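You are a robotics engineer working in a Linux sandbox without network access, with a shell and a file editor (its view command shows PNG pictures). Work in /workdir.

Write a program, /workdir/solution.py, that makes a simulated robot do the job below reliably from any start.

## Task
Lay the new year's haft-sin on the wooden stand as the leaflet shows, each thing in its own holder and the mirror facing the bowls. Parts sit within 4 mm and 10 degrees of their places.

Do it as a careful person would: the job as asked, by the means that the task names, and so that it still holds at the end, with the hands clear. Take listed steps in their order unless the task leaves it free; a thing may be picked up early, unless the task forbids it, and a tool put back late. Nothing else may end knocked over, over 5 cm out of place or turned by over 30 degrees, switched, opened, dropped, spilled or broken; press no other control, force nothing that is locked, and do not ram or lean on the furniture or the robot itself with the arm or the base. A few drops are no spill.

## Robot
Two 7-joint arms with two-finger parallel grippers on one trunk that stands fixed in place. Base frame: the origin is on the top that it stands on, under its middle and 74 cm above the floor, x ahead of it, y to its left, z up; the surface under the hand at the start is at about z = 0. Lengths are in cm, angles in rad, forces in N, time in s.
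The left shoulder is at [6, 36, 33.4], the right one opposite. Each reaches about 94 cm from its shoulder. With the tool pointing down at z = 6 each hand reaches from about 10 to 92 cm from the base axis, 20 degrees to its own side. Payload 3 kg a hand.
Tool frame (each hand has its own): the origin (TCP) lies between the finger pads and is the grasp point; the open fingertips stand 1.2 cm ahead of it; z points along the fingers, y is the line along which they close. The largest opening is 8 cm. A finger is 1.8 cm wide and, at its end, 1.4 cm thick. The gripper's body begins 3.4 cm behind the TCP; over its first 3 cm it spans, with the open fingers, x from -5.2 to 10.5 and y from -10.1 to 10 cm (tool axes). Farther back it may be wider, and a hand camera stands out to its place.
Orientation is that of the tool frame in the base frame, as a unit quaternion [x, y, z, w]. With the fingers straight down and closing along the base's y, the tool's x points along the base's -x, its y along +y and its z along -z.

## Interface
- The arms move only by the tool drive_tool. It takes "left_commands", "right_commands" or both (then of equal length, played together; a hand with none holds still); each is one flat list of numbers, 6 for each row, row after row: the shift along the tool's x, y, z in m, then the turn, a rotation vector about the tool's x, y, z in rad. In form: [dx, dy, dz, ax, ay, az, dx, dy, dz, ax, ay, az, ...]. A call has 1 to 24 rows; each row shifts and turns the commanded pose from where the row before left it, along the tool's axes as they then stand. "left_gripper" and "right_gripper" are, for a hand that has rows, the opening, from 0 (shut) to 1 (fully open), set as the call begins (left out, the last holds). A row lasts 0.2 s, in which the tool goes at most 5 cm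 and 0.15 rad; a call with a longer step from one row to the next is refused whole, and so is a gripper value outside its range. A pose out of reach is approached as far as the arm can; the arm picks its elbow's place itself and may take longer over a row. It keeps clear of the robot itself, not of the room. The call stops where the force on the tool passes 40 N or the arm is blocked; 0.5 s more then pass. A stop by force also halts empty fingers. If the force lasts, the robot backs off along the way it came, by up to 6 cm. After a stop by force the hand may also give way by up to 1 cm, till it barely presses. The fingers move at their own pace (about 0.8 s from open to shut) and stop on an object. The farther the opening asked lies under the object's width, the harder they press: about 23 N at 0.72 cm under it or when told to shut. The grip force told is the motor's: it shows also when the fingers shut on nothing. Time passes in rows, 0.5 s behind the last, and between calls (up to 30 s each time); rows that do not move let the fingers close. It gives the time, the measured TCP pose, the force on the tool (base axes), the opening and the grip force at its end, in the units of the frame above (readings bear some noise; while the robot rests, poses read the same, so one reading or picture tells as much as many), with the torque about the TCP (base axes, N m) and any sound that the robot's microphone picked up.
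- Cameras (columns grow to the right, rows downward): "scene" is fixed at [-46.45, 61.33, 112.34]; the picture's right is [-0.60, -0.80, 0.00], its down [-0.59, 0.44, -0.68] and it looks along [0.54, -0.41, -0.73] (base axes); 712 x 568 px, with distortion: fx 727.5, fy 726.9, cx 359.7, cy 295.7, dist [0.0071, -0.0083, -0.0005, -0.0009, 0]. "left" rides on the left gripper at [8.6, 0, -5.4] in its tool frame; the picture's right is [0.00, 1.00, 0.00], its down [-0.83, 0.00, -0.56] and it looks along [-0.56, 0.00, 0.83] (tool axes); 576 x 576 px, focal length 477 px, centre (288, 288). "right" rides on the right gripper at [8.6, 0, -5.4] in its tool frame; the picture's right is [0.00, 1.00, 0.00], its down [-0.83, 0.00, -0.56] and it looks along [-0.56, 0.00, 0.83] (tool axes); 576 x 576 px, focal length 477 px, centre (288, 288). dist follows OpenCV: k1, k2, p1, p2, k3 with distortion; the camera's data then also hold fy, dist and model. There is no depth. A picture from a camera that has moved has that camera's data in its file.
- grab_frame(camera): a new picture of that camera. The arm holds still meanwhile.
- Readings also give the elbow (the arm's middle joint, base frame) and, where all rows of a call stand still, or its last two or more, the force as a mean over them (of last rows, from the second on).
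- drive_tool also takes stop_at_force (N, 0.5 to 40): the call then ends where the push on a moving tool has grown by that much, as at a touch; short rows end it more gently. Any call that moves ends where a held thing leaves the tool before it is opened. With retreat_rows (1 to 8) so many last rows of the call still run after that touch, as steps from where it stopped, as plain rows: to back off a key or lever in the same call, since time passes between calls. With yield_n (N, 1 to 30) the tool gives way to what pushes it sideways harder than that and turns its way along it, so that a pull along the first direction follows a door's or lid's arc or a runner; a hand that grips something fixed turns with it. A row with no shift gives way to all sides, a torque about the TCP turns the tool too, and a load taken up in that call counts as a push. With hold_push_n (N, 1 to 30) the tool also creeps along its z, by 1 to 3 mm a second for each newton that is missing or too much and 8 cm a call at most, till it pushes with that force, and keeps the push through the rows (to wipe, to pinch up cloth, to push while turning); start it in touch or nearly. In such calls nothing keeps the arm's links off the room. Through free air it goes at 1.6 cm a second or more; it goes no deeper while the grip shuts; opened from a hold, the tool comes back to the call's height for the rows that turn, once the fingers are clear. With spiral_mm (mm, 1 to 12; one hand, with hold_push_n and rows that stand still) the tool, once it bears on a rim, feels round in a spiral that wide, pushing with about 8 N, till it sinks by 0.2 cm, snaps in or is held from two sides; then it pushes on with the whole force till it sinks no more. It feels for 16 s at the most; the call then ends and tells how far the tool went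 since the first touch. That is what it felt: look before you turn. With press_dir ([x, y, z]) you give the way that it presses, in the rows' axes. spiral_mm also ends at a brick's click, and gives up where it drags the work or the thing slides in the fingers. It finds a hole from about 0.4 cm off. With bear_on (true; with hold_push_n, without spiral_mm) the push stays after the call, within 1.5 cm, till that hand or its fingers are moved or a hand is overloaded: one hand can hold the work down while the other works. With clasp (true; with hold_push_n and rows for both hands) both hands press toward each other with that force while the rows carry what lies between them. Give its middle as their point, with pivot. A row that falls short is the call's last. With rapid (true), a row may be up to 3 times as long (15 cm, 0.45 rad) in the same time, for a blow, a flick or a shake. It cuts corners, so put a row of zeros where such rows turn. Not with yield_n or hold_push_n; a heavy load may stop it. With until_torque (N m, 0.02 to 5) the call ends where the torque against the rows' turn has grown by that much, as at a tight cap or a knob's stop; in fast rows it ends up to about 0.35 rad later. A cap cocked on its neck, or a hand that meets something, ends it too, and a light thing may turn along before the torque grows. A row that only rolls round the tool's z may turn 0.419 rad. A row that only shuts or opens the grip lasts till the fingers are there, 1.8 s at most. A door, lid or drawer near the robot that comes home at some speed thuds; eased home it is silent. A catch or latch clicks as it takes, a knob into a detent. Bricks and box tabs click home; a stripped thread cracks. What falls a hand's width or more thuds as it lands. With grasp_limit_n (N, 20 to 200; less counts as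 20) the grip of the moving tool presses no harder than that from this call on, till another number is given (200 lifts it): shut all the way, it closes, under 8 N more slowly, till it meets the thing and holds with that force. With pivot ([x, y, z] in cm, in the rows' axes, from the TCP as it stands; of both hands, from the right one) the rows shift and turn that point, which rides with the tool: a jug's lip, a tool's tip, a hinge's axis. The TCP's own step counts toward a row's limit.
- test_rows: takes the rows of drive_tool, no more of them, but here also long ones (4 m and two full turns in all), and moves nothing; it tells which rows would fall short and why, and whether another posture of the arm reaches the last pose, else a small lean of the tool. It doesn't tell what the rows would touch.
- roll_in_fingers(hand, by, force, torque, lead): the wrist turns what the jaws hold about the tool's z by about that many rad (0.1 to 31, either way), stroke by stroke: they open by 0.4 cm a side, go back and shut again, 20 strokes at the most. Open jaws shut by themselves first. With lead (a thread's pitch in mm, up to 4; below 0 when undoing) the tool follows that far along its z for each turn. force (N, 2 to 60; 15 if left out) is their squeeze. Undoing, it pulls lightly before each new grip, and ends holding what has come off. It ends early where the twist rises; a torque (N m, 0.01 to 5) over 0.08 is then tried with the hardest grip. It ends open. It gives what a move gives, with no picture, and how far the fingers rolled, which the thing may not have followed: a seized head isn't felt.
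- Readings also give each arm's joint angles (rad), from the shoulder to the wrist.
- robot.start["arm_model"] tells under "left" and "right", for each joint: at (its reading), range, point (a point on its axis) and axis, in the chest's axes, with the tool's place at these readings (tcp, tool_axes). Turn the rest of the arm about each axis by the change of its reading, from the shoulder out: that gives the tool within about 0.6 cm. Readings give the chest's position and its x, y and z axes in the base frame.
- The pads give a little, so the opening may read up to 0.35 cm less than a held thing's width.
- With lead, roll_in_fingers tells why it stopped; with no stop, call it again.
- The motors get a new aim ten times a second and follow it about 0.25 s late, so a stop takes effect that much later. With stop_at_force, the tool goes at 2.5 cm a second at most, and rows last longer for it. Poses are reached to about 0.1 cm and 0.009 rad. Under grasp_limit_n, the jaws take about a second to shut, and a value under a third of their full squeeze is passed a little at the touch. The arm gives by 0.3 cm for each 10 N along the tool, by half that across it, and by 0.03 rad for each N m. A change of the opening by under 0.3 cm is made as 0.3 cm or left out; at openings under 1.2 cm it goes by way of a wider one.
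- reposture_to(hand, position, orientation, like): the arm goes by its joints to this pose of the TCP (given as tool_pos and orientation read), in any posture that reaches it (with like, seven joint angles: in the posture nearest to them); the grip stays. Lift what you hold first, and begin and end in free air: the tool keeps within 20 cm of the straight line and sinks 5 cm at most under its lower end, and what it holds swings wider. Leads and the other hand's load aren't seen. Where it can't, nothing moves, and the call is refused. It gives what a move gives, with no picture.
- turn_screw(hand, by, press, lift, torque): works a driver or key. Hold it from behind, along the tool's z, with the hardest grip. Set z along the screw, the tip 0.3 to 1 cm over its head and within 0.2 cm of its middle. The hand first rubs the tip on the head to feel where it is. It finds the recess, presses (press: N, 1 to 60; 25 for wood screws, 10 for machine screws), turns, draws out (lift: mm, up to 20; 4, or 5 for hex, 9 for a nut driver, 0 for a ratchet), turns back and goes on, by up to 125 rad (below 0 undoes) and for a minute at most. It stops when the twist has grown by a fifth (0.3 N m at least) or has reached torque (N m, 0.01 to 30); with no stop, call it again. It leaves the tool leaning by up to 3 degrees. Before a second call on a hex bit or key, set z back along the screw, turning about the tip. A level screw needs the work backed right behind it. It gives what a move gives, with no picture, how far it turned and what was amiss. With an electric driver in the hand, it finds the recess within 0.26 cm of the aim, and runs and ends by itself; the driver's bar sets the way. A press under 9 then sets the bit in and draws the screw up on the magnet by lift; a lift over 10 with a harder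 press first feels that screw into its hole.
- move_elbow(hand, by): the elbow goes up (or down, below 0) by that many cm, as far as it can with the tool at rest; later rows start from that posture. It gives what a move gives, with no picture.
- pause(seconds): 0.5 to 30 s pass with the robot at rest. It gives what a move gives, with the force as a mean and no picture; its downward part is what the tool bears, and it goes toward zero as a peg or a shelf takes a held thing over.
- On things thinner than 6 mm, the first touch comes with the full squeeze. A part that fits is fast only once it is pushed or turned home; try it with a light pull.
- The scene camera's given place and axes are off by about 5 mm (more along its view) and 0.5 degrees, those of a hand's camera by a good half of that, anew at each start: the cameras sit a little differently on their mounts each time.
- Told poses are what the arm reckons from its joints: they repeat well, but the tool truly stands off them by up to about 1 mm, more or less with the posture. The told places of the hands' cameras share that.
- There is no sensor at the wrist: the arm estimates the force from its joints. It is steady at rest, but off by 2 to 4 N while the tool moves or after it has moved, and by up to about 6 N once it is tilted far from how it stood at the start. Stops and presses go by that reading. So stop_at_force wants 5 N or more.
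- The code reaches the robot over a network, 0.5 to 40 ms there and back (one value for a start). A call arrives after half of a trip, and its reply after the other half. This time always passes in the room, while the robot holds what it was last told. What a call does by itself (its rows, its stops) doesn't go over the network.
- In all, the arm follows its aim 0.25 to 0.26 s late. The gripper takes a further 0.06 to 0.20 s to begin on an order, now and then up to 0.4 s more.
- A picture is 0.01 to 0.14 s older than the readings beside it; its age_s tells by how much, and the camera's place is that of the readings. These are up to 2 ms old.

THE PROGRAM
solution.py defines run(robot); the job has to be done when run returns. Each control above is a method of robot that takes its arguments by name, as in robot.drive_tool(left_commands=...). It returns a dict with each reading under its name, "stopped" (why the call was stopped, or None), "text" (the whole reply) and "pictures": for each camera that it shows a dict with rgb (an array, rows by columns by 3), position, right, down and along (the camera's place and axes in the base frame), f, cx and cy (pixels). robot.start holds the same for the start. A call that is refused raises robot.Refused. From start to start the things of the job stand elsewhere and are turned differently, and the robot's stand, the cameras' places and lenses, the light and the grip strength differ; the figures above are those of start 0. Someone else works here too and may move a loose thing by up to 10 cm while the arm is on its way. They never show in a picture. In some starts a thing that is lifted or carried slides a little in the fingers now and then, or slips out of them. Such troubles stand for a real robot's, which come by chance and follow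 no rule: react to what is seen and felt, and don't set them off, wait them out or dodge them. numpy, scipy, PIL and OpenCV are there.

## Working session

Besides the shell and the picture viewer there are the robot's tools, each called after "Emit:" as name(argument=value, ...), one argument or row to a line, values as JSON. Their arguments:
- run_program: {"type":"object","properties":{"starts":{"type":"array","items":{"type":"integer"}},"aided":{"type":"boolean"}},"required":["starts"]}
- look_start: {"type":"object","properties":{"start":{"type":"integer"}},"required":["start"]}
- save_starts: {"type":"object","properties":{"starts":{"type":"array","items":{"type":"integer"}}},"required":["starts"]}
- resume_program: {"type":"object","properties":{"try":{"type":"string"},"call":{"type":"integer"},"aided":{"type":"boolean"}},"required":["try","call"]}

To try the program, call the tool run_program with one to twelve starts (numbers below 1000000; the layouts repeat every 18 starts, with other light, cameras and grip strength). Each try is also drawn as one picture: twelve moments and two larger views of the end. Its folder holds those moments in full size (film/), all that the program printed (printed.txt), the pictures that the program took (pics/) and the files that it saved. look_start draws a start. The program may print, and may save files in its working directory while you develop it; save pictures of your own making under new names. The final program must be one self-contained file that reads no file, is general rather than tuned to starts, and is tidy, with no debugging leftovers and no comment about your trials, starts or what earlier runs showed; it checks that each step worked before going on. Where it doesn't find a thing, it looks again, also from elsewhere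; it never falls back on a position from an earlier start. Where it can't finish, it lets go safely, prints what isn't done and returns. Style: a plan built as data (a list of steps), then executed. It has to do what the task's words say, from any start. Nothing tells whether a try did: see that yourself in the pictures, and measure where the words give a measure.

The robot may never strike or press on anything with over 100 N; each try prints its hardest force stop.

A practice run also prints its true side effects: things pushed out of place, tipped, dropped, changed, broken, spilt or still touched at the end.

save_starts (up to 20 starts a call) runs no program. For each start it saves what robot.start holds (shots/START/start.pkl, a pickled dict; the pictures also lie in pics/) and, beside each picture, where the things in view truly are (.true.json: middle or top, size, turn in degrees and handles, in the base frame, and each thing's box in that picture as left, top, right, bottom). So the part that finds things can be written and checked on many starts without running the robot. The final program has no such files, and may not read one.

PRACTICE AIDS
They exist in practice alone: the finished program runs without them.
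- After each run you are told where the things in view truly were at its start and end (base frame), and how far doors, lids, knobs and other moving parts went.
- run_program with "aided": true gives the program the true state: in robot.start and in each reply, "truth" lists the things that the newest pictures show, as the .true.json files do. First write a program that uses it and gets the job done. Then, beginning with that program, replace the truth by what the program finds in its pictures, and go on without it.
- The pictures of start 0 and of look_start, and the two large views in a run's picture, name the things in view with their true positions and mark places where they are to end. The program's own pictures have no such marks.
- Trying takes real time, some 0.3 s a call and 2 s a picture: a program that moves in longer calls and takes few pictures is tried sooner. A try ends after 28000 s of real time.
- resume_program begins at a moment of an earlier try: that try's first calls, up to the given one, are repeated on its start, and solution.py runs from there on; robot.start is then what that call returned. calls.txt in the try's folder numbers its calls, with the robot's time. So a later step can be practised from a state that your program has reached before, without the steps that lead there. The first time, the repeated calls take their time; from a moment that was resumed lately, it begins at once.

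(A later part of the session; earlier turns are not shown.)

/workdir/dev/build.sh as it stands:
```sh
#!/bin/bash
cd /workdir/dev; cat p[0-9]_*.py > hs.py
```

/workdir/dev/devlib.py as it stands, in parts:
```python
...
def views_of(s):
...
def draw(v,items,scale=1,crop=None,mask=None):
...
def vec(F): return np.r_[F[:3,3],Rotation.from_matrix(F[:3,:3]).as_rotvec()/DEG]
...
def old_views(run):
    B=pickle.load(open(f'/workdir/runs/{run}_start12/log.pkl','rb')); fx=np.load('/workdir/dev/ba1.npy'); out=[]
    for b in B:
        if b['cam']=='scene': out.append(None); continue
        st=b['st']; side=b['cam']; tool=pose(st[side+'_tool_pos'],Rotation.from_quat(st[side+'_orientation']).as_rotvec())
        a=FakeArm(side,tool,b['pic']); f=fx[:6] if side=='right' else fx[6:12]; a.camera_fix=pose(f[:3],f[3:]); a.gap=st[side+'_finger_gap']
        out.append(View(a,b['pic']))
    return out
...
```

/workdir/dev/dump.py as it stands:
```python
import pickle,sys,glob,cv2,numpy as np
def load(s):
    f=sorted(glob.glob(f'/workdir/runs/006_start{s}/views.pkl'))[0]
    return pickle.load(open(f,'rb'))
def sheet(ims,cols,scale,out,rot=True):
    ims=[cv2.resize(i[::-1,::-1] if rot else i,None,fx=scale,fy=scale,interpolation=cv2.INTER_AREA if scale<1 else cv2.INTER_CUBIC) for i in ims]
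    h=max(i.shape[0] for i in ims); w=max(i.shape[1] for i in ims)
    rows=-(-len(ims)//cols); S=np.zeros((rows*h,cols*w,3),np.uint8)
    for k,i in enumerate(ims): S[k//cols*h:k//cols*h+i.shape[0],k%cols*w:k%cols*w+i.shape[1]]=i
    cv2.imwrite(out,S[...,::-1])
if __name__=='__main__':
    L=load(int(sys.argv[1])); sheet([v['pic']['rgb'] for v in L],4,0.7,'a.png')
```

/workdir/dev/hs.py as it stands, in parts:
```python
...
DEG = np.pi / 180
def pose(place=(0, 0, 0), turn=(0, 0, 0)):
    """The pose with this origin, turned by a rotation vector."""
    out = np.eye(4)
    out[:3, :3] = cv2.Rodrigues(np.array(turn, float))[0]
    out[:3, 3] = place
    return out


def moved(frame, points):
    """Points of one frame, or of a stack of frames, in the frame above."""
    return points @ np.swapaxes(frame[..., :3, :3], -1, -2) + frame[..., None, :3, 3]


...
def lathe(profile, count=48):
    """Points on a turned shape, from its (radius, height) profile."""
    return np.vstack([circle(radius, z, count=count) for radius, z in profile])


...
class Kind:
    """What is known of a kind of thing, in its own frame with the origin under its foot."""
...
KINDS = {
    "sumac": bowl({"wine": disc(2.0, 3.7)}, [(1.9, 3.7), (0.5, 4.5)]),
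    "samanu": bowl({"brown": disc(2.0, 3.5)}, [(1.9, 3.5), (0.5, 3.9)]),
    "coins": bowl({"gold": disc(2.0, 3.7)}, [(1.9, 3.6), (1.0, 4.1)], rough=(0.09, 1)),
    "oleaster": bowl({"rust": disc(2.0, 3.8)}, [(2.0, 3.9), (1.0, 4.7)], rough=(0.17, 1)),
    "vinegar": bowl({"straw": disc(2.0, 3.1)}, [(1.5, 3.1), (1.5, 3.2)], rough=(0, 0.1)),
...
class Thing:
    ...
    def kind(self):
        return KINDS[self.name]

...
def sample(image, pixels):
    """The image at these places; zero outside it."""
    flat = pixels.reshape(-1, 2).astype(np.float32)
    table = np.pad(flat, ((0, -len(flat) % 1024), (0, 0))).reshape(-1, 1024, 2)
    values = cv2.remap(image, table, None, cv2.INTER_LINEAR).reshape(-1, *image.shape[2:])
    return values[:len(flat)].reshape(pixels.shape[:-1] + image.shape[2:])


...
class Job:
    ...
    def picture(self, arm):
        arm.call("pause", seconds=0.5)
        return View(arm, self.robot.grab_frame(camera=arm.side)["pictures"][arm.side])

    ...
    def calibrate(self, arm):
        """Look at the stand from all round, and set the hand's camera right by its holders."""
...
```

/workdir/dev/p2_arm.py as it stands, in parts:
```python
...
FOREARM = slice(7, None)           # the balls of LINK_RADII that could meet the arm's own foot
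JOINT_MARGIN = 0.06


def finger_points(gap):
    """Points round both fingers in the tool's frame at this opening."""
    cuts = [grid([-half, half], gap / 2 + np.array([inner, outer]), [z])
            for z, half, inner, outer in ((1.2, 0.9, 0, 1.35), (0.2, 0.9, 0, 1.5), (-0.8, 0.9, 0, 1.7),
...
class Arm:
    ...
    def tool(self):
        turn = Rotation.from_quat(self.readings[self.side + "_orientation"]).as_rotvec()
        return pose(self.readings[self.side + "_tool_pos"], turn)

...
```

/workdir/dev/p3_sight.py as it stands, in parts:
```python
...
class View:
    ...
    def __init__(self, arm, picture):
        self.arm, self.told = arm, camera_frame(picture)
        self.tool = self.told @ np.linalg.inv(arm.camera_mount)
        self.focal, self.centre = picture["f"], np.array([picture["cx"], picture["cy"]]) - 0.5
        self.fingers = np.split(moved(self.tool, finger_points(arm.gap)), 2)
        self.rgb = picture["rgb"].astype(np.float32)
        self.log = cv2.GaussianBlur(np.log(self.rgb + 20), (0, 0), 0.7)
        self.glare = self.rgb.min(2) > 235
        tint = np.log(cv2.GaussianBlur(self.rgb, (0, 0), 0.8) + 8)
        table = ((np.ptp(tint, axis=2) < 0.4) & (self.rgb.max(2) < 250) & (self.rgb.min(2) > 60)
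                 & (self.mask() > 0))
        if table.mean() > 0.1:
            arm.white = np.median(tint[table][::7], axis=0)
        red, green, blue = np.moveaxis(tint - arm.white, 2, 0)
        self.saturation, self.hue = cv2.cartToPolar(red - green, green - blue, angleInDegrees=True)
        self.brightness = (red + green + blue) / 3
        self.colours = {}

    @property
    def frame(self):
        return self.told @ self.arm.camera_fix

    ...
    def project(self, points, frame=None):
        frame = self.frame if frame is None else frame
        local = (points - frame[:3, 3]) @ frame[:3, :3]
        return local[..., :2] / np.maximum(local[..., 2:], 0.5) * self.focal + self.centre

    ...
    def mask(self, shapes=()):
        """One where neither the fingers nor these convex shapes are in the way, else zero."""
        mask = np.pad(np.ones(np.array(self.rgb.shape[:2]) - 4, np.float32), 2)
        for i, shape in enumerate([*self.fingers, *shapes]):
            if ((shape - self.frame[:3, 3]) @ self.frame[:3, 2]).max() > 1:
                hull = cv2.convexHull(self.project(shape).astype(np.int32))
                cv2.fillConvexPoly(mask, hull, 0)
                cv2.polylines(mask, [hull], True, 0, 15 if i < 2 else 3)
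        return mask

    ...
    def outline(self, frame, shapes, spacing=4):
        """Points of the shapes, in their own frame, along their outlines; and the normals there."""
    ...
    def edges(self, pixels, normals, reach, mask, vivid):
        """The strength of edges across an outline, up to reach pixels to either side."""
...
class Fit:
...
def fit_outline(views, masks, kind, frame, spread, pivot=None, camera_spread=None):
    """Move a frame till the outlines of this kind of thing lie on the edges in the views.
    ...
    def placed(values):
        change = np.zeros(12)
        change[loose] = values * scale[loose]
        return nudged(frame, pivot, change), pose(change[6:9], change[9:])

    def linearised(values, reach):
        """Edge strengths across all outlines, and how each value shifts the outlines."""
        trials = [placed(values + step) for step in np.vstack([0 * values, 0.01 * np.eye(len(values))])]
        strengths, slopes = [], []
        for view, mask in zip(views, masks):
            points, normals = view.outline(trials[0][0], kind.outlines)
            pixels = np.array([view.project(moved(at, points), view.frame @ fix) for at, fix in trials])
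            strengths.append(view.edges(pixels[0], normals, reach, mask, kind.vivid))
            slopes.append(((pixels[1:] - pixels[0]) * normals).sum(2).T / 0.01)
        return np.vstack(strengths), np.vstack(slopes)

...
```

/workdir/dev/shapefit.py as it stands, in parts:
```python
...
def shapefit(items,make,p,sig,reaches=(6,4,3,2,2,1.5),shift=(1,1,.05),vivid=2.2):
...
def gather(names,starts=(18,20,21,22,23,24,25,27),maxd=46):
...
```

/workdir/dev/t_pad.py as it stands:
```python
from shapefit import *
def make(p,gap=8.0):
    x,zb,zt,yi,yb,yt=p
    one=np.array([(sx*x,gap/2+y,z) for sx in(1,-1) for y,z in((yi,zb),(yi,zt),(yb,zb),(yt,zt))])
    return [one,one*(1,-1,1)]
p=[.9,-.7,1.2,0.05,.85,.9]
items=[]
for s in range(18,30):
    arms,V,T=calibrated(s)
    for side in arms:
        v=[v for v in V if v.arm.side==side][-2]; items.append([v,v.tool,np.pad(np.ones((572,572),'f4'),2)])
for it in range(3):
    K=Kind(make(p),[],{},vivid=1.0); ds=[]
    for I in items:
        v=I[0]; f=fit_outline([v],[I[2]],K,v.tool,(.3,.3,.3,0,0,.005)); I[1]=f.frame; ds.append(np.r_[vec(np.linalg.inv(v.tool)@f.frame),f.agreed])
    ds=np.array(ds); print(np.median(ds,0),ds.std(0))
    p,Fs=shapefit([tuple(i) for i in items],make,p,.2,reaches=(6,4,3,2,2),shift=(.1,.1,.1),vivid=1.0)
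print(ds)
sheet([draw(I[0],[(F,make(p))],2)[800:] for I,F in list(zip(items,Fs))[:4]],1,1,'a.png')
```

View /workdir/dev/a.png

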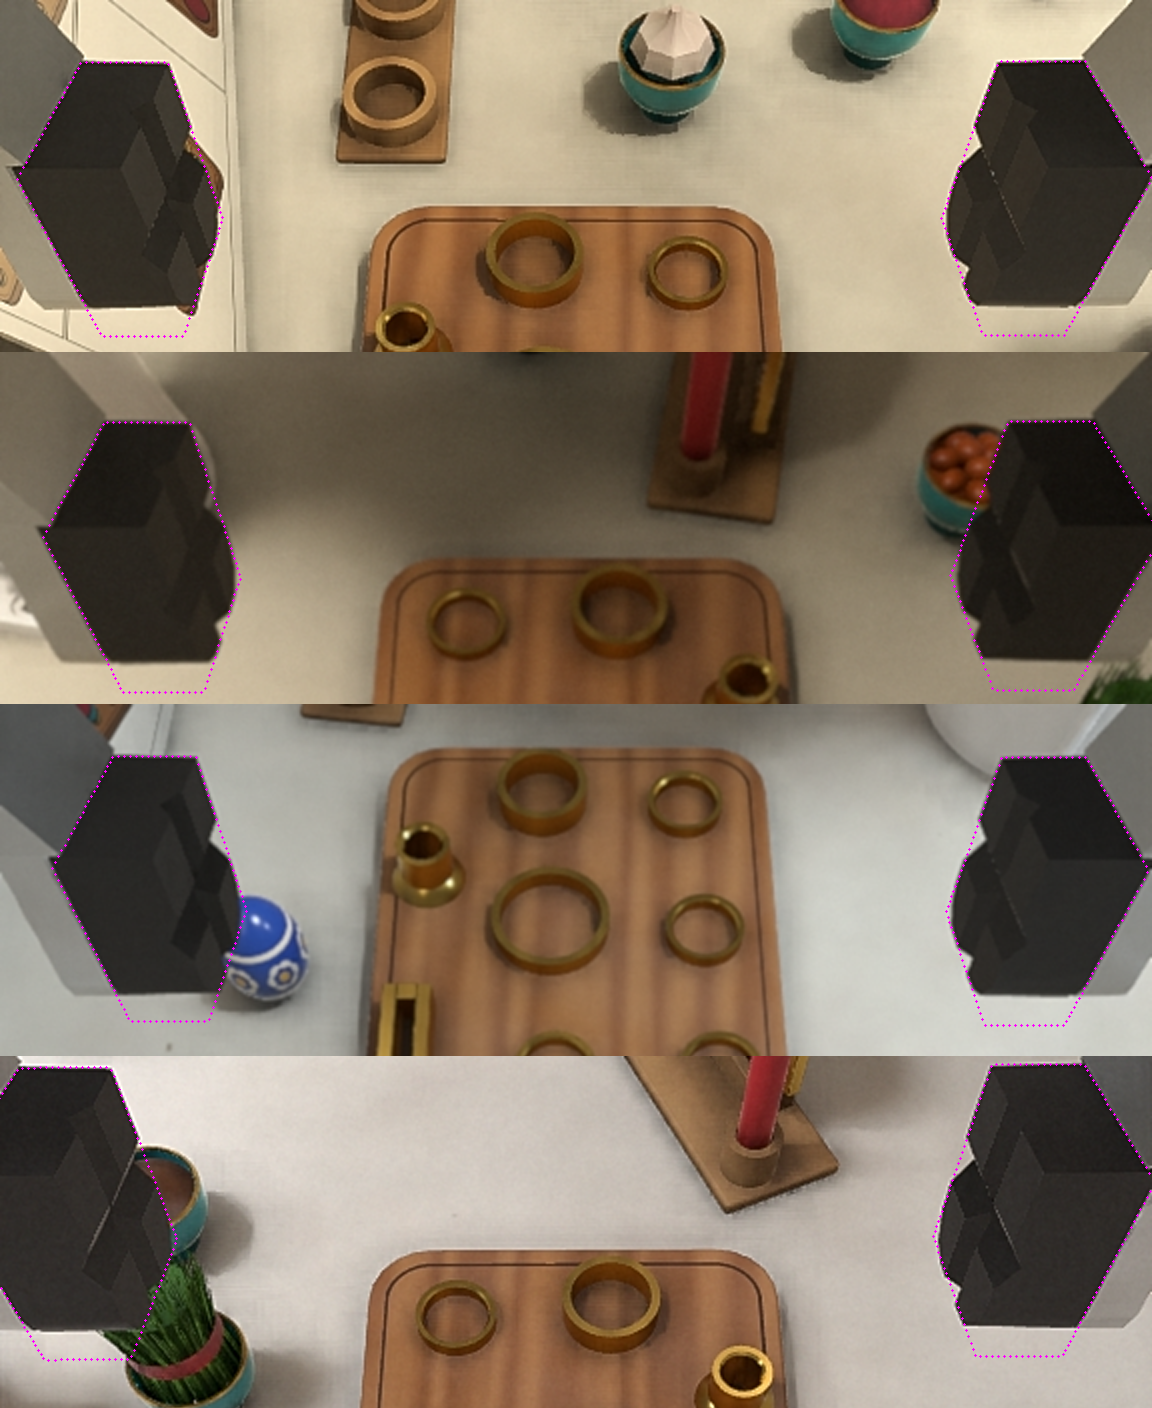

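```bash
cd /workdir/dev; sed -i 's/^p=\[.9,-.7,1.2,0.05,.85,.9\]/p=[.95,-.7,.75,0.02,.86,.86]/; s/^print(ds)/#/' t_pad.py; sed -i 's/\[:4\]\],1,1/[:3]],1,1/' t_pad.py; python3 t_pad.py
```

```text
[ 0.11  0.02  0.08 -0.    0.    0.07  0.63] [0.13 0.08 0.04 0.   0.   0.2  0.05]
p [ 0.95 -0.7   0.68  0.02  0.86  0.86] medres 0.27 n 24 shift rms [0.02 0.03 0.02]
[ 0.11  0.03  0.07 -0.    0.    0.07  0.75] [0.13 0.1  0.04 0.   0.   0.22 0.04]
p [ 0.95 -0.7   0.68  0.03  0.86  0.86] medres 0.27 n 24 shift rms [0. 0. 0.]
[ 0.11  0.03  0.07 -0.    0.    0.06  0.75] [0.13 0.1  0.04 0.   0.   0.22 0.04]
p [ 0.95 -0.7   0.68  0.03  0.86  0.86] medres 0.27 n 24 shift rms [0. 0. 0.]
```

View /workdir/dev/a.png

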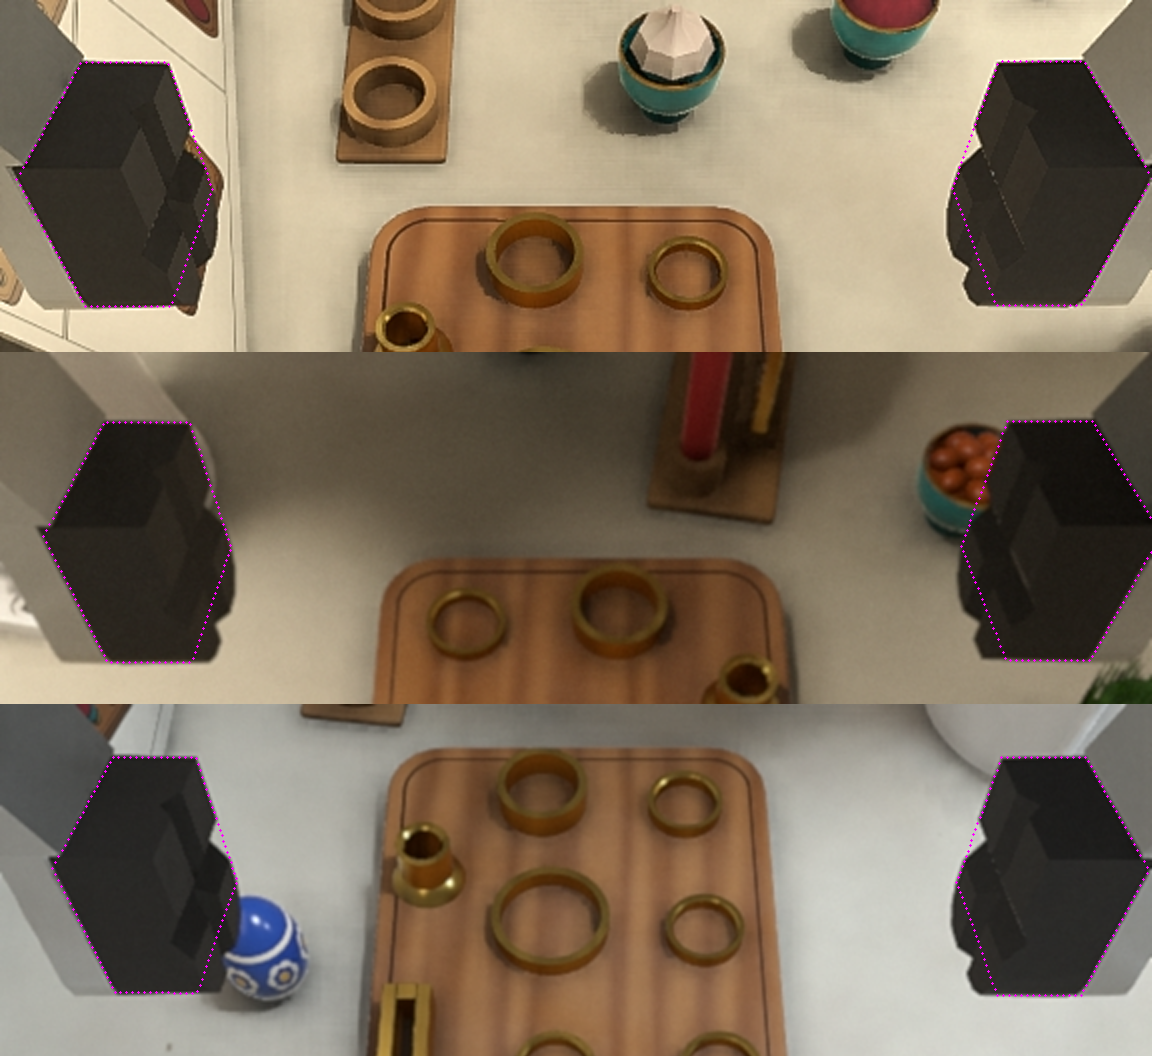

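```bash
cd /workdir/dev; python3 - <<'E'
import re
s=open('t_pad.py').read()
s=s.replace("x,zb,zt,yi,yb,yt=p","x,zt=.875,.9; zb,zn,yi,yb,yt,yf=p")
s=s.replace("one=np.array([(sx*x,gap/2+y,z) for sx in(1,-1) for y,z in((yi,zb),(yi,zt),(yb,zb),(yt,zt))])","one=np.array([(-x,yi,zb),(-x,yi,zt),(x,yi,zt),(x,yt,zt),(x,yb,zn),(-x,yf,zb)])+(0,gap/2,0)")
s=s.replace("p=[.95,-.7,.75,0.02,.86,.86]","p=[-.6,-.55,0.02,.95,.95,.86]")
open('t_pad.py','w').write(s)
E
python3 t_pad.py
```

```text
[ 0.04  0.02 -0.02  0.    0.    0.02  0.7 ] [0.13 0.1  0.04 0.   0.   0.18 0.04]
p [-0.6  -0.49  0.02  0.96  0.95  0.86] medres 0.28 n 24 shift rms [0.   0.01 0.01]
[ 0.03  0.03 -0.03  0.    0.    0.04  0.77] [0.13 0.1  0.04 0.   0.   0.22 0.02]
p [-0.6  -0.49  0.02  0.96  0.95  0.86] medres 0.27 n 24 shift rms [0. 0. 0.]
[ 0.03  0.03 -0.02  0.   -0.    0.04  0.77] [0.13 0.1  0.04 0.   0.   0.23 0.03]
p [-0.6  -0.49  0.03  0.97  0.96  0.87] medres 0.27 n 24 shift rms [0. 0. 0.]
```

View /workdir/dev/a.png

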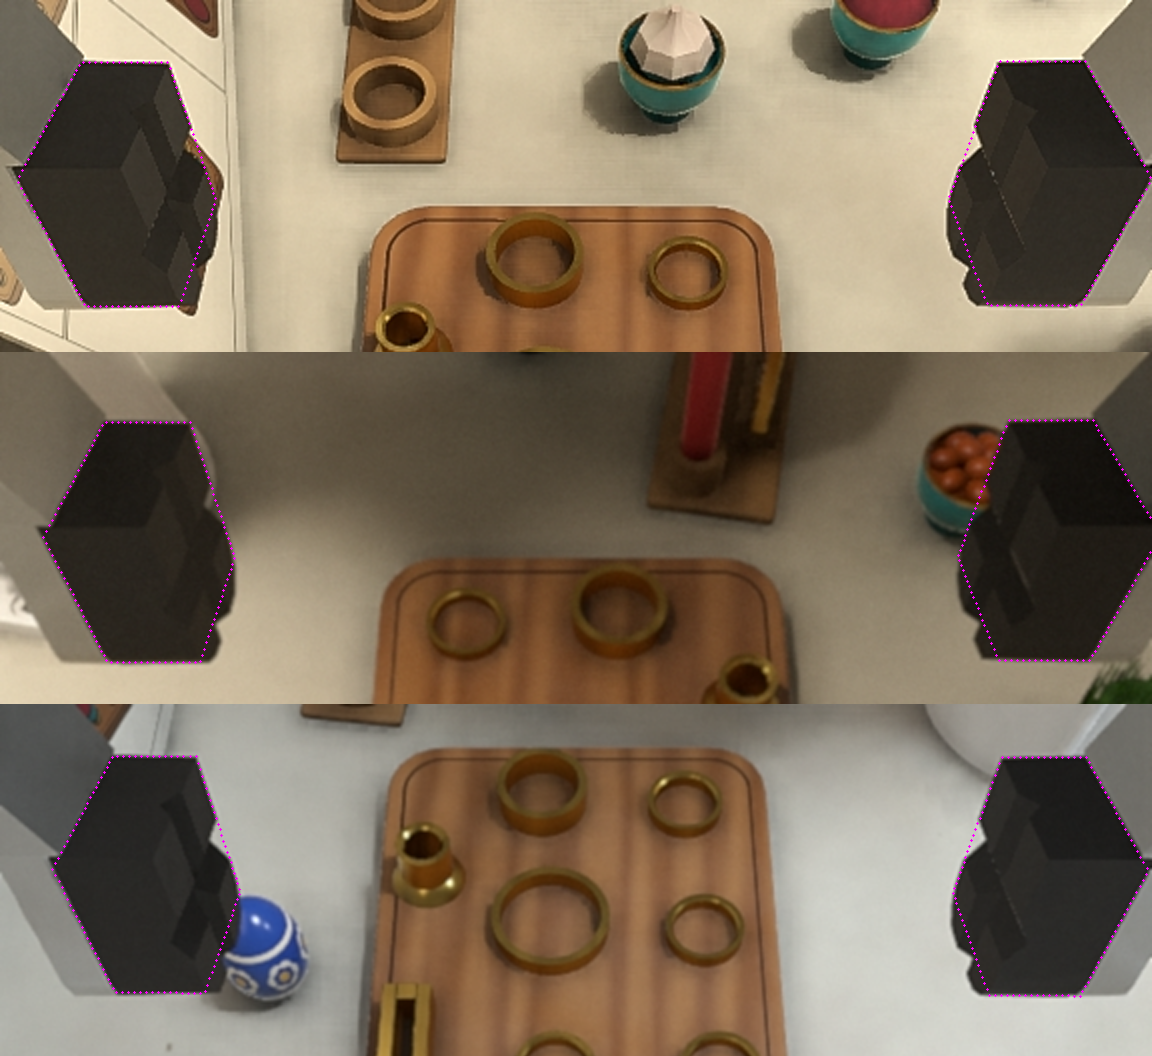

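```bash
cd /workdir/dev; python3 - <<'E'
s=open('p2_arm.py').read()
s=s.replace('''JOINT_MARGIN = 0.06
''','''JOINT_MARGIN = 0.06
OPEN = 8.0
OPEN_PAD = np.array([(-0.875, 0.02, -0.6), (-0.875, 0.02, 0.9), (0.875, 0.02, 0.9), (0.875, 0.96, 0.9),
                     (0.875, 0.96, -0.49), (-0.875, 0.86, -0.6)]) + (0, OPEN / 2, 0)
OPEN_PADS = Kind([OPEN_PAD, OPEN_PAD * (1, -1, 1)], [], {}, vivid=1.0)
''')
open('p2_arm.py','w').write(s)
s=open('p3_sight.py').read()
s=s.replace('''        self.colours = {}
''','''        self.colours = {}
''')
s=s.replace('''        self.rgb = picture["rgb"].astype(np.float32)
''','''        self.rgb = picture["rgb"].astype(np.float32)
        self.whole = np.pad(np.ones(np.array(self.rgb.shape[:2]) - 4, np.float32), 2)
''')
s=s.replace("mask = np.pad(np.ones(np.array(self.rgb.shape[:2]) - 4, np.float32), 2)","mask = self.whole.copy()")
s=s.replace('''        trials = [placed(values + step) for step in np.vstack([0 * values, 0.01 * np.eye(len(values))])]
        strengths, slopes = [], []
        for view, mask in zip(views, masks):
            points, normals = view.outline(trials[0][0], kind.outlines)
            pixels = np.array([view.project(moved(at, points), view.frame @ fix) for at, fix in trials])
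            strengths.append(view.edges(pixels[0], normals, reach, mask, kind.vivid))
''','''        steps = np.vstack([0 * values, 0.01 * np.eye(len(values))])
        frames, fixes = zip(*[placed(values + step) for step in steps])
        parts = [(view, mask, kind, frames) for view, mask in zip(views, masks)]
        if camera_spread is not None:
            parts += [(view, view.whole, OPEN_PADS, [view.tool] * len(steps)) for view in views]
        strengths, slopes = [], []
        for view, mask, shown, places in parts:
            points, normals = view.outline(places[0], shown.outlines)
            pixels = np.array([view.project(moved(at, points), view.frame @ fix)
                               for at, fix in zip(places, fixes)])
            strengths.append(view.edges(pixels[0], normals, reach, mask, shown.vivid))
''')
s+='''def calibrate(views, stand):
    """Set the camera of these views right by the open pads and the stand; gives the stand's fit."""
    shifts = []
    for view in views:
        pads = fit_outline([view], [view.whole], OPEN_PADS, view.tool, (0.35, 0.35, 0.35, 0, 0, 0))
        shifts.append((view.tool[:3, 3] - pads.frame[:3, 3]) @ view.frame[:3, :3])
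    views[0].arm.camera_fix = views[0].arm.camera_fix @ pose(np.median(shifts, 0))
    masks, spread = [view.mask() for view in views], (1, 1, 0, 0, 0, 2 * DEG)
    rough = fit_outline(views, masks, stand.kind, stand.frame, spread)
    return fit_outline(views, masks, stand.kind, rough.frame, spread,
                       camera_spread=(0.3, 0.3, 0.3, 0.01, 0.01, 0.01))


'''
open('p3_sight.py','w').write(s)
E
./build.sh; cp fx.pkl fx_old.pkl; cat > t_cal.py <<'E'
from devlib import *
FX={}; OLD=pickle.load(open('fx_old.pkl','rb')); E={0:[],1:[]}
for s in range(18,30):
    arms,V,T=views_of(s)
    st=[t for t in T if t['name']=='wooden stand']
    sy=st[0]['centre'][1] if st else -10
    for side,a in arms.items():
        W=[v for v in V if v.arm is a and v.tag=='calib']; t0=time.time()
        f=calibrate(W,Thing('stand',pose((33.2+.5,sy-.5,0),(0,0,.01))))
        per=[fit_outline([v],[v.mask()],KINDS['stand'],f.frame,[.2,.2,.2,0,0,.005]).frame[:3,3]-f.frame[:3,3] for v in W]
        print(s,side,vec(f.frame)[[0,1,5]]-(33.2,sy,0),'%.2f %.2f'%(f.agreed,f.seen),vec(a.camera_fix),vec(a.camera_fix)-vec(OLD[s,side]),np.abs(per).max(0))
        FX[s,side]=a.camera_fix
pickle.dump(FX,open('fx.pkl','wb'))
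E
python3 t_cal.py
```

```text
18 left [-0.09  0.01  0.06] 0.88 1.00 [ 0.05  0.14  0.13 -0.19 -0.06  0.04] [-0.02 -0.09  0.07 -0.11  0.02 -0.01] [0.02 0.02 0.08]
18 right [-0.01 -0.02 -0.02] 0.81 0.99 [0.22 0.14 0.06 0.03 0.   0.13] [-0.06  0.4   0.15  0.59  0.08  0.12] [0.01 0.04 0.07]
19 left [0.03 0.09 0.26] 0.88 0.90 [ 0.09 -0.05 -0.2   0.25  0.28 -0.41] [ 0.25  0.12  0.11  0.17 -0.36  0.32] [0.03 0.02 0.08]
19 right [0.03 0.06 0.03] 0.90 0.96 [-0.26 -0.01  0.66  0.17  0.1   0.08] [-0.14 -0.05  0.02 -0.07  0.19 -0.16] [0.01 0.02 0.04]
20 left [-0.01  0.06  0.05] 0.91 1.00 [ 0.06  0.09  0.02 -0.17  0.11 -0.05] [ 0.03 -0.05  0.07 -0.07 -0.05  0.08] [0.02 0.02 0.07]
20 right [0.03 0.03 0.1 ] 0.89 1.00 [-0.07  0.04 -1.   -0.1   0.13  0.15] [-0.08  0.04  0.02  0.05  0.11 -0.11] [0.02 0.01 0.06]
21 left [0.06 0.02 0.01] 0.84 1.00 [-0.12  0.05  0.02 -0.05 -0.01 -0.33] [-0.01  0.12  0.05  0.19  0.02 -0.1 ] [0.02 0.01 0.03]
21 right [ 0.09 -0.   -0.12] 0.87 1.00 [-0.09 -0.35  0.02 -0.11  0.3   0.01] [-0.05 -0.09  0.01 -0.13  0.07 -0.12] [0.02 0.01 0.03]
22 left [ 0.06 -0.07 -0.07] 0.89 1.00 [-0.04  0.43 -0.41  0.09 -0.   -0.13] [-0.06  0.03 -0.05  0.03  0.08 -0.23] [0.04 0.03 0.08]
22 right [ 0.06 -0.05 -0.07] 0.87 1.00 [-0.14  0.14 -0.07 -0.    0.21 -0.06] [-0.06  0.03  0.06  0.05  0.08 -0.38] [0.03 0.01 0.08]
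23 left [ 0.02 -0.03  0.05] 0.88 0.96 [-0.02 -0.1   0.52  0.11  0.06 -0.05] [-0.04 -0.03  0.01 -0.04  0.05 -0.1 ] [0.02 0.01 0.03]
23 right [ 0.01 -0.01 -0.11] 0.90 0.99 [ 0.34 -0.23 -0.03  0.   -0.41  0.16] [ 0.1  -0.07  0.02 -0.09 -0.13  0.21] [0.02 0.01 0.03]
24 left [-0.01  0.04  0.04] 0.88 1.00 [-0.36  0.08 -0.55 -0.14 -0.1   0.23] [-0.05  0.07  0.04  0.1   0.07  0.19] [0.02 0.01 0.05]
24 right [ 0.02  0.02 -0.  ] 0.88 1.00 [ 0.    0.16 -0.51  0.04 -0.03  0.03] [ 0.11  0.07  0.07  0.1  -0.14  0.35] [0.06 0.02 0.1 ]
25 left [-0.   -0.02  0.11] 0.87 0.98 [-0.13  0.22 -0.4  -0.31  0.04 -0.07] [-0.   -0.05  0.07 -0.06  0.    0.03] [0.01 0.02 0.1 ]
25 right [ 0.04  0.   -0.14] 0.86 0.97 [-0.03 -0.4   0.25 -0.03 -0.08  0.05] [-0.06  0.05  0.04  0.08  0.08 -0.  ] [0.01 0.01 0.06]
26 left [-0.04 -0.06 -0.16] 0.87 0.69 [-0.08 -0.07 -0.69 -0.02 -0.04  0.07] [ 0.1   0.04 -0.02  0.06 -0.13  0.04] [0.06 0.04 0.07]
26 right [-0.07 -0.03 -0.02] 0.89 0.99 [-0.31 -0.07  0.01 -0.17 -0.06  0.05] [-0.14 -0.05  0.07 -0.06  0.2  -0.24] [0.02 0.03 0.07]
27 left [-0.04 -0.04  0.02] 0.91 1.00 [ 0.03  0.15 -0.56 -0.05  0.04 -0.12] [-0.06  0.14  0.02  0.18  0.09 -0.19] [0.03 0.02 0.07]
27 right [-0.04 -0.05  0.14] 0.92 1.00 [-0.18  0.05 -0.18 -0.25 -0.01 -0.09] [-0.19 -0.04  0.06 -0.05  0.26 -0.29] [0.03 0.03 0.07]
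28 left [ 0.06  0.04 -0.17] 0.86 0.90 [-0.   -0.01 -0.79  0.19 -0.04 -0.  ] [ 0.03  0.41  0.16  0.59 -0.04 -0.26] [0.01 0.03 0.08]
28 right [ 0.15  0.03 -0.02] 0.88 1.00 [ 0.06  0.15 -0.2   0.06  0.13  0.33] [-0.03  0.1   0.01  0.15  0.04  0.18] [0.02 0.02 0.06]
29 left [-0.1   0.04  0.  ] 0.72 0.70 [-0.04 -0.09 -0.28  0.16  0.17  0.18] [ 0.52  0.37  0.25  0.46 -0.69  0.13] [0.06 0.11 0.04]
29 right [-0.04  0.04  0.05] 0.88 1.00 [-0.01 -0.1   0.01  0.01  0.21  0.22] [ 0.04 -0.03 -0.01 -0.04 -0.05  0.08] [0.02 0.01 0.02]
```

```bash
cd /workdir/dev; python3 - <<'E'
from devlib import *
V=old_views('005'); ims=[v.rgb.astype('u1') for v in V if v is not None]; print(len(V),[i for i,v in enumerate(V) if v is not None])
sheet(ims,7,0.4,'a.png')
E
```

```text
33 [0, 1, 2, 3, 4, 5, 6, 7, 8, 9, 10, 11, 12, 13, 14, 15, 16, 17, 18, 19, 20, 21, 22, 23, 24, 25, 26, 27, 28, 29, 30, 31, 32]
```

View /workdir/dev/a.png

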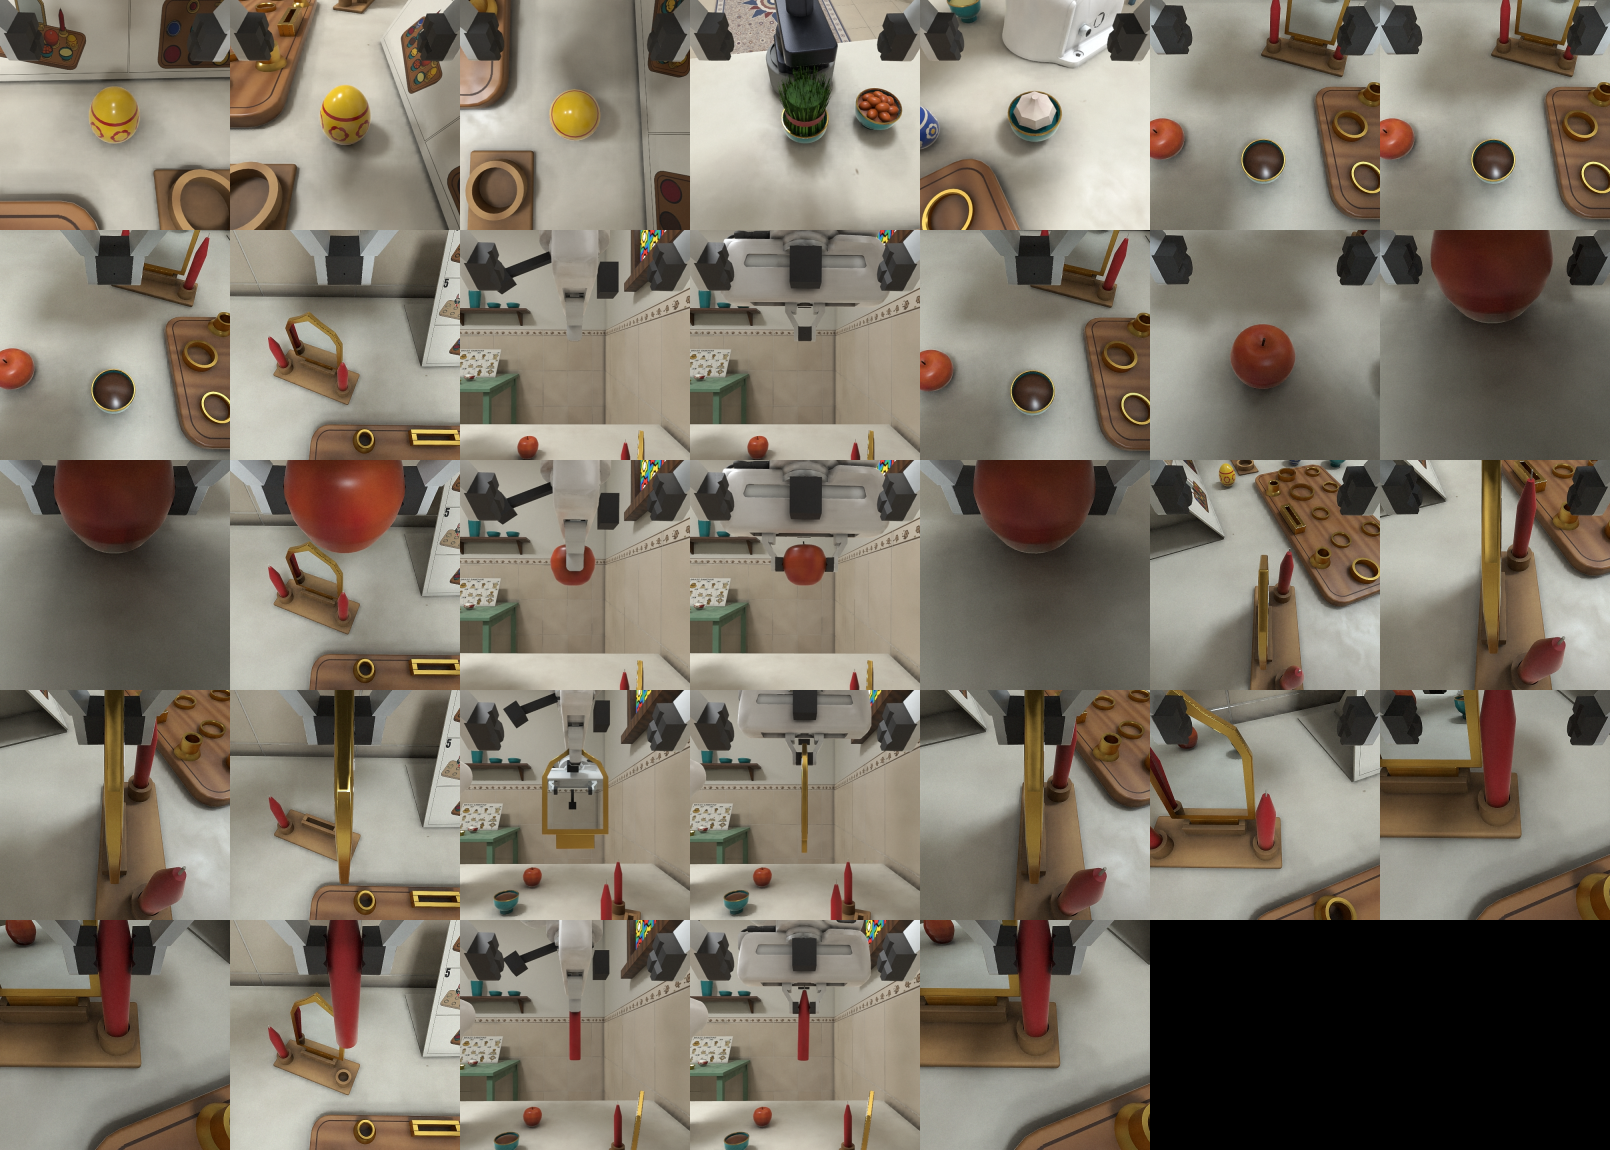

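```bash
cd /workdir/dev; cat > t_shapes.py <<'E'
from shapefit import *
V=old_views('005')
B=pickle.load(open('/workdir/runs/005_start12/log.pkl','rb'))
def held(i,grip):
    st=B[i]['st']; other='left' if B[i]['cam']=='right' else 'right'
    T=pose(st[other+'_tool_pos'],Rotation.from_quat(st[other+'_orientation']).as_rotvec()); return T
T=held(23,0); print(vec(T),V[23].frame[:3,3],B[23]['cam'])
# rectify the face-on mirror view into the tool's x-z plane
v=V[23]; xs=np.arange(-7,7,.02); zs=np.arange(-4,16,.02)
sgn=np.sign((v.frame[:3,3]-T[:3,3])@T[:3,1])
P=moved(T,np.stack([*np.meshgrid(xs,zs),np.full((len(zs),len(xs)),.35*sgn)],-1)[...,[0,2,1]].reshape(-1,3))
im=sample(v.rgb,v.project(P)).reshape(len(zs),len(xs),3).astype('u1').copy()
for k in range(0,1000,50): cv2.line(im,(0,k),(15,k),(255,0,0),1); cv2.putText(im,str(k//50-4),(18,k+4),0,.4,(255,0,0))
for k in range(0,700,50): cv2.line(im,(k,985),(k,999),(255,0,0),1)
sheet([im],1,1,'a.png',rot=False)
E
python3 t_shapes.py
```

```text
[ 45.14  14.94  31.96  -0.36 179.77  -0.18] [ 45.02 -15.11  24.59] right
```

View /workdir/dev/a.png

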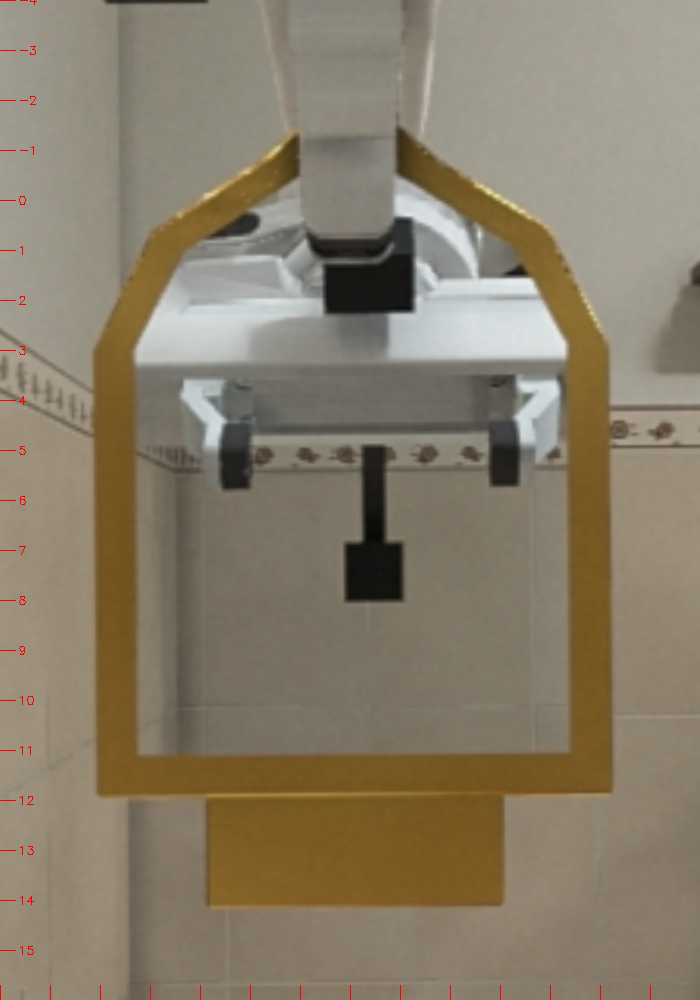

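```bash
cd /workdir/dev; cat > t_shapes.py <<'E'
from shapefit import *
ALL=range(18,30)
def mk(p):
    w,z0,z1,y2,z2,y3,z3,t=p
    return [np.array([(x,s*y,z) for y,z in((w,z0),(w,z1),(y2,z2),(y3,z3)) for s in(1,-1) for x in(t,-t)])]
it=gather(['mirror'],ALL,70); 
p,F=shapefit(it,mk,[5.15,2.24,11.2,3.9,13.5,.2,16.5,.4],.2,shift=(.15,.15,.05)); ims=[draw(v,[(f,mk(p))],2,400) for (v,_,m),f in list(zip(it,F))[::len(it)//4][:4]]
def prof(P,which):
    P=np.array(P,float)
    def make(p):
        Q=P.copy(); Q[:,0]+=p[:len(P)]; Q[-1,1]+=p[-1]; return [lathe(Q,48)]
    return make
for names,P in ((['candle'],CANDLE),(['yellow egg','blue egg'],EGG),(['apple'],APPLE)):
    it=gather(names,ALL,50); make=prof(P,0)
    if names==['candle']:
        make=lambda p:[lathe([(p[0],0),(p[0],p[1]),(p[2],p[3])],24)]; it=[(v,f,m*v.mask([moved(f,lathe([(1.4,0),(1.4,2.3)]))])) for v,f,m in it]
        p,F=shapefit(it,make,[.88,8.6,.27,11],.2,shift=(.15,.15,.05))
    else:
        p,F=shapefit(it,make,np.zeros(len(P)+1),.1,shift=(.15,.15,.05)); Q=np.array(P); Q[:,0]+=p[:-1]; Q[-1,1]+=p[-1]; print(Q.round(2).tolist())
    ims+=[draw(v,[(f,make(p))],4,400) for (v,_,m),f in list(zip(it,F))[::len(it)//4][:4]]
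sheet(ims,4,.8,'a.png')
E
python3 t_shapes.py
```

```text
p [ 5.14  2.51 11.26  4.04 13.46  0.1  16.39  0.32] medres 0.30 n 12 shift rms [0.05 0.06 0.  ]
p [ 0.85  8.52  0.27 11.04] medres 0.23 n 12 shift rms [0.08 0.06 0.  ]
p [ 0.    0.   -0.07 -0.11 -0.06 -0.04 -0.04  0.04  0.    0.    0.  ] medres 0.36 n 24 shift rms [0.05 0.05 0.  ]
[[0.9, 0.0], [1.3, 0.3], [1.63, 0.8], [1.91, 1.5], [2.04, 2.3], [1.96, 3.2], [1.71, 4.0], [1.34, 4.7], [0.7, 5.2], [0.2, 5.45]]
p [ 0.    0.   -0.05 -0.09  0.04 -0.04 -0.1   0.    0.    0.  ] medres 0.27 n 7 shift rms [0.11 0.06 0.  ]
[[1.0, 0.0], [1.7, 0.3], [2.1, 0.8], [2.51, 1.6], [2.82, 2.6], [2.64, 3.5], [2.35, 4.3], [1.8, 4.9], [1.0, 5.15]]
```

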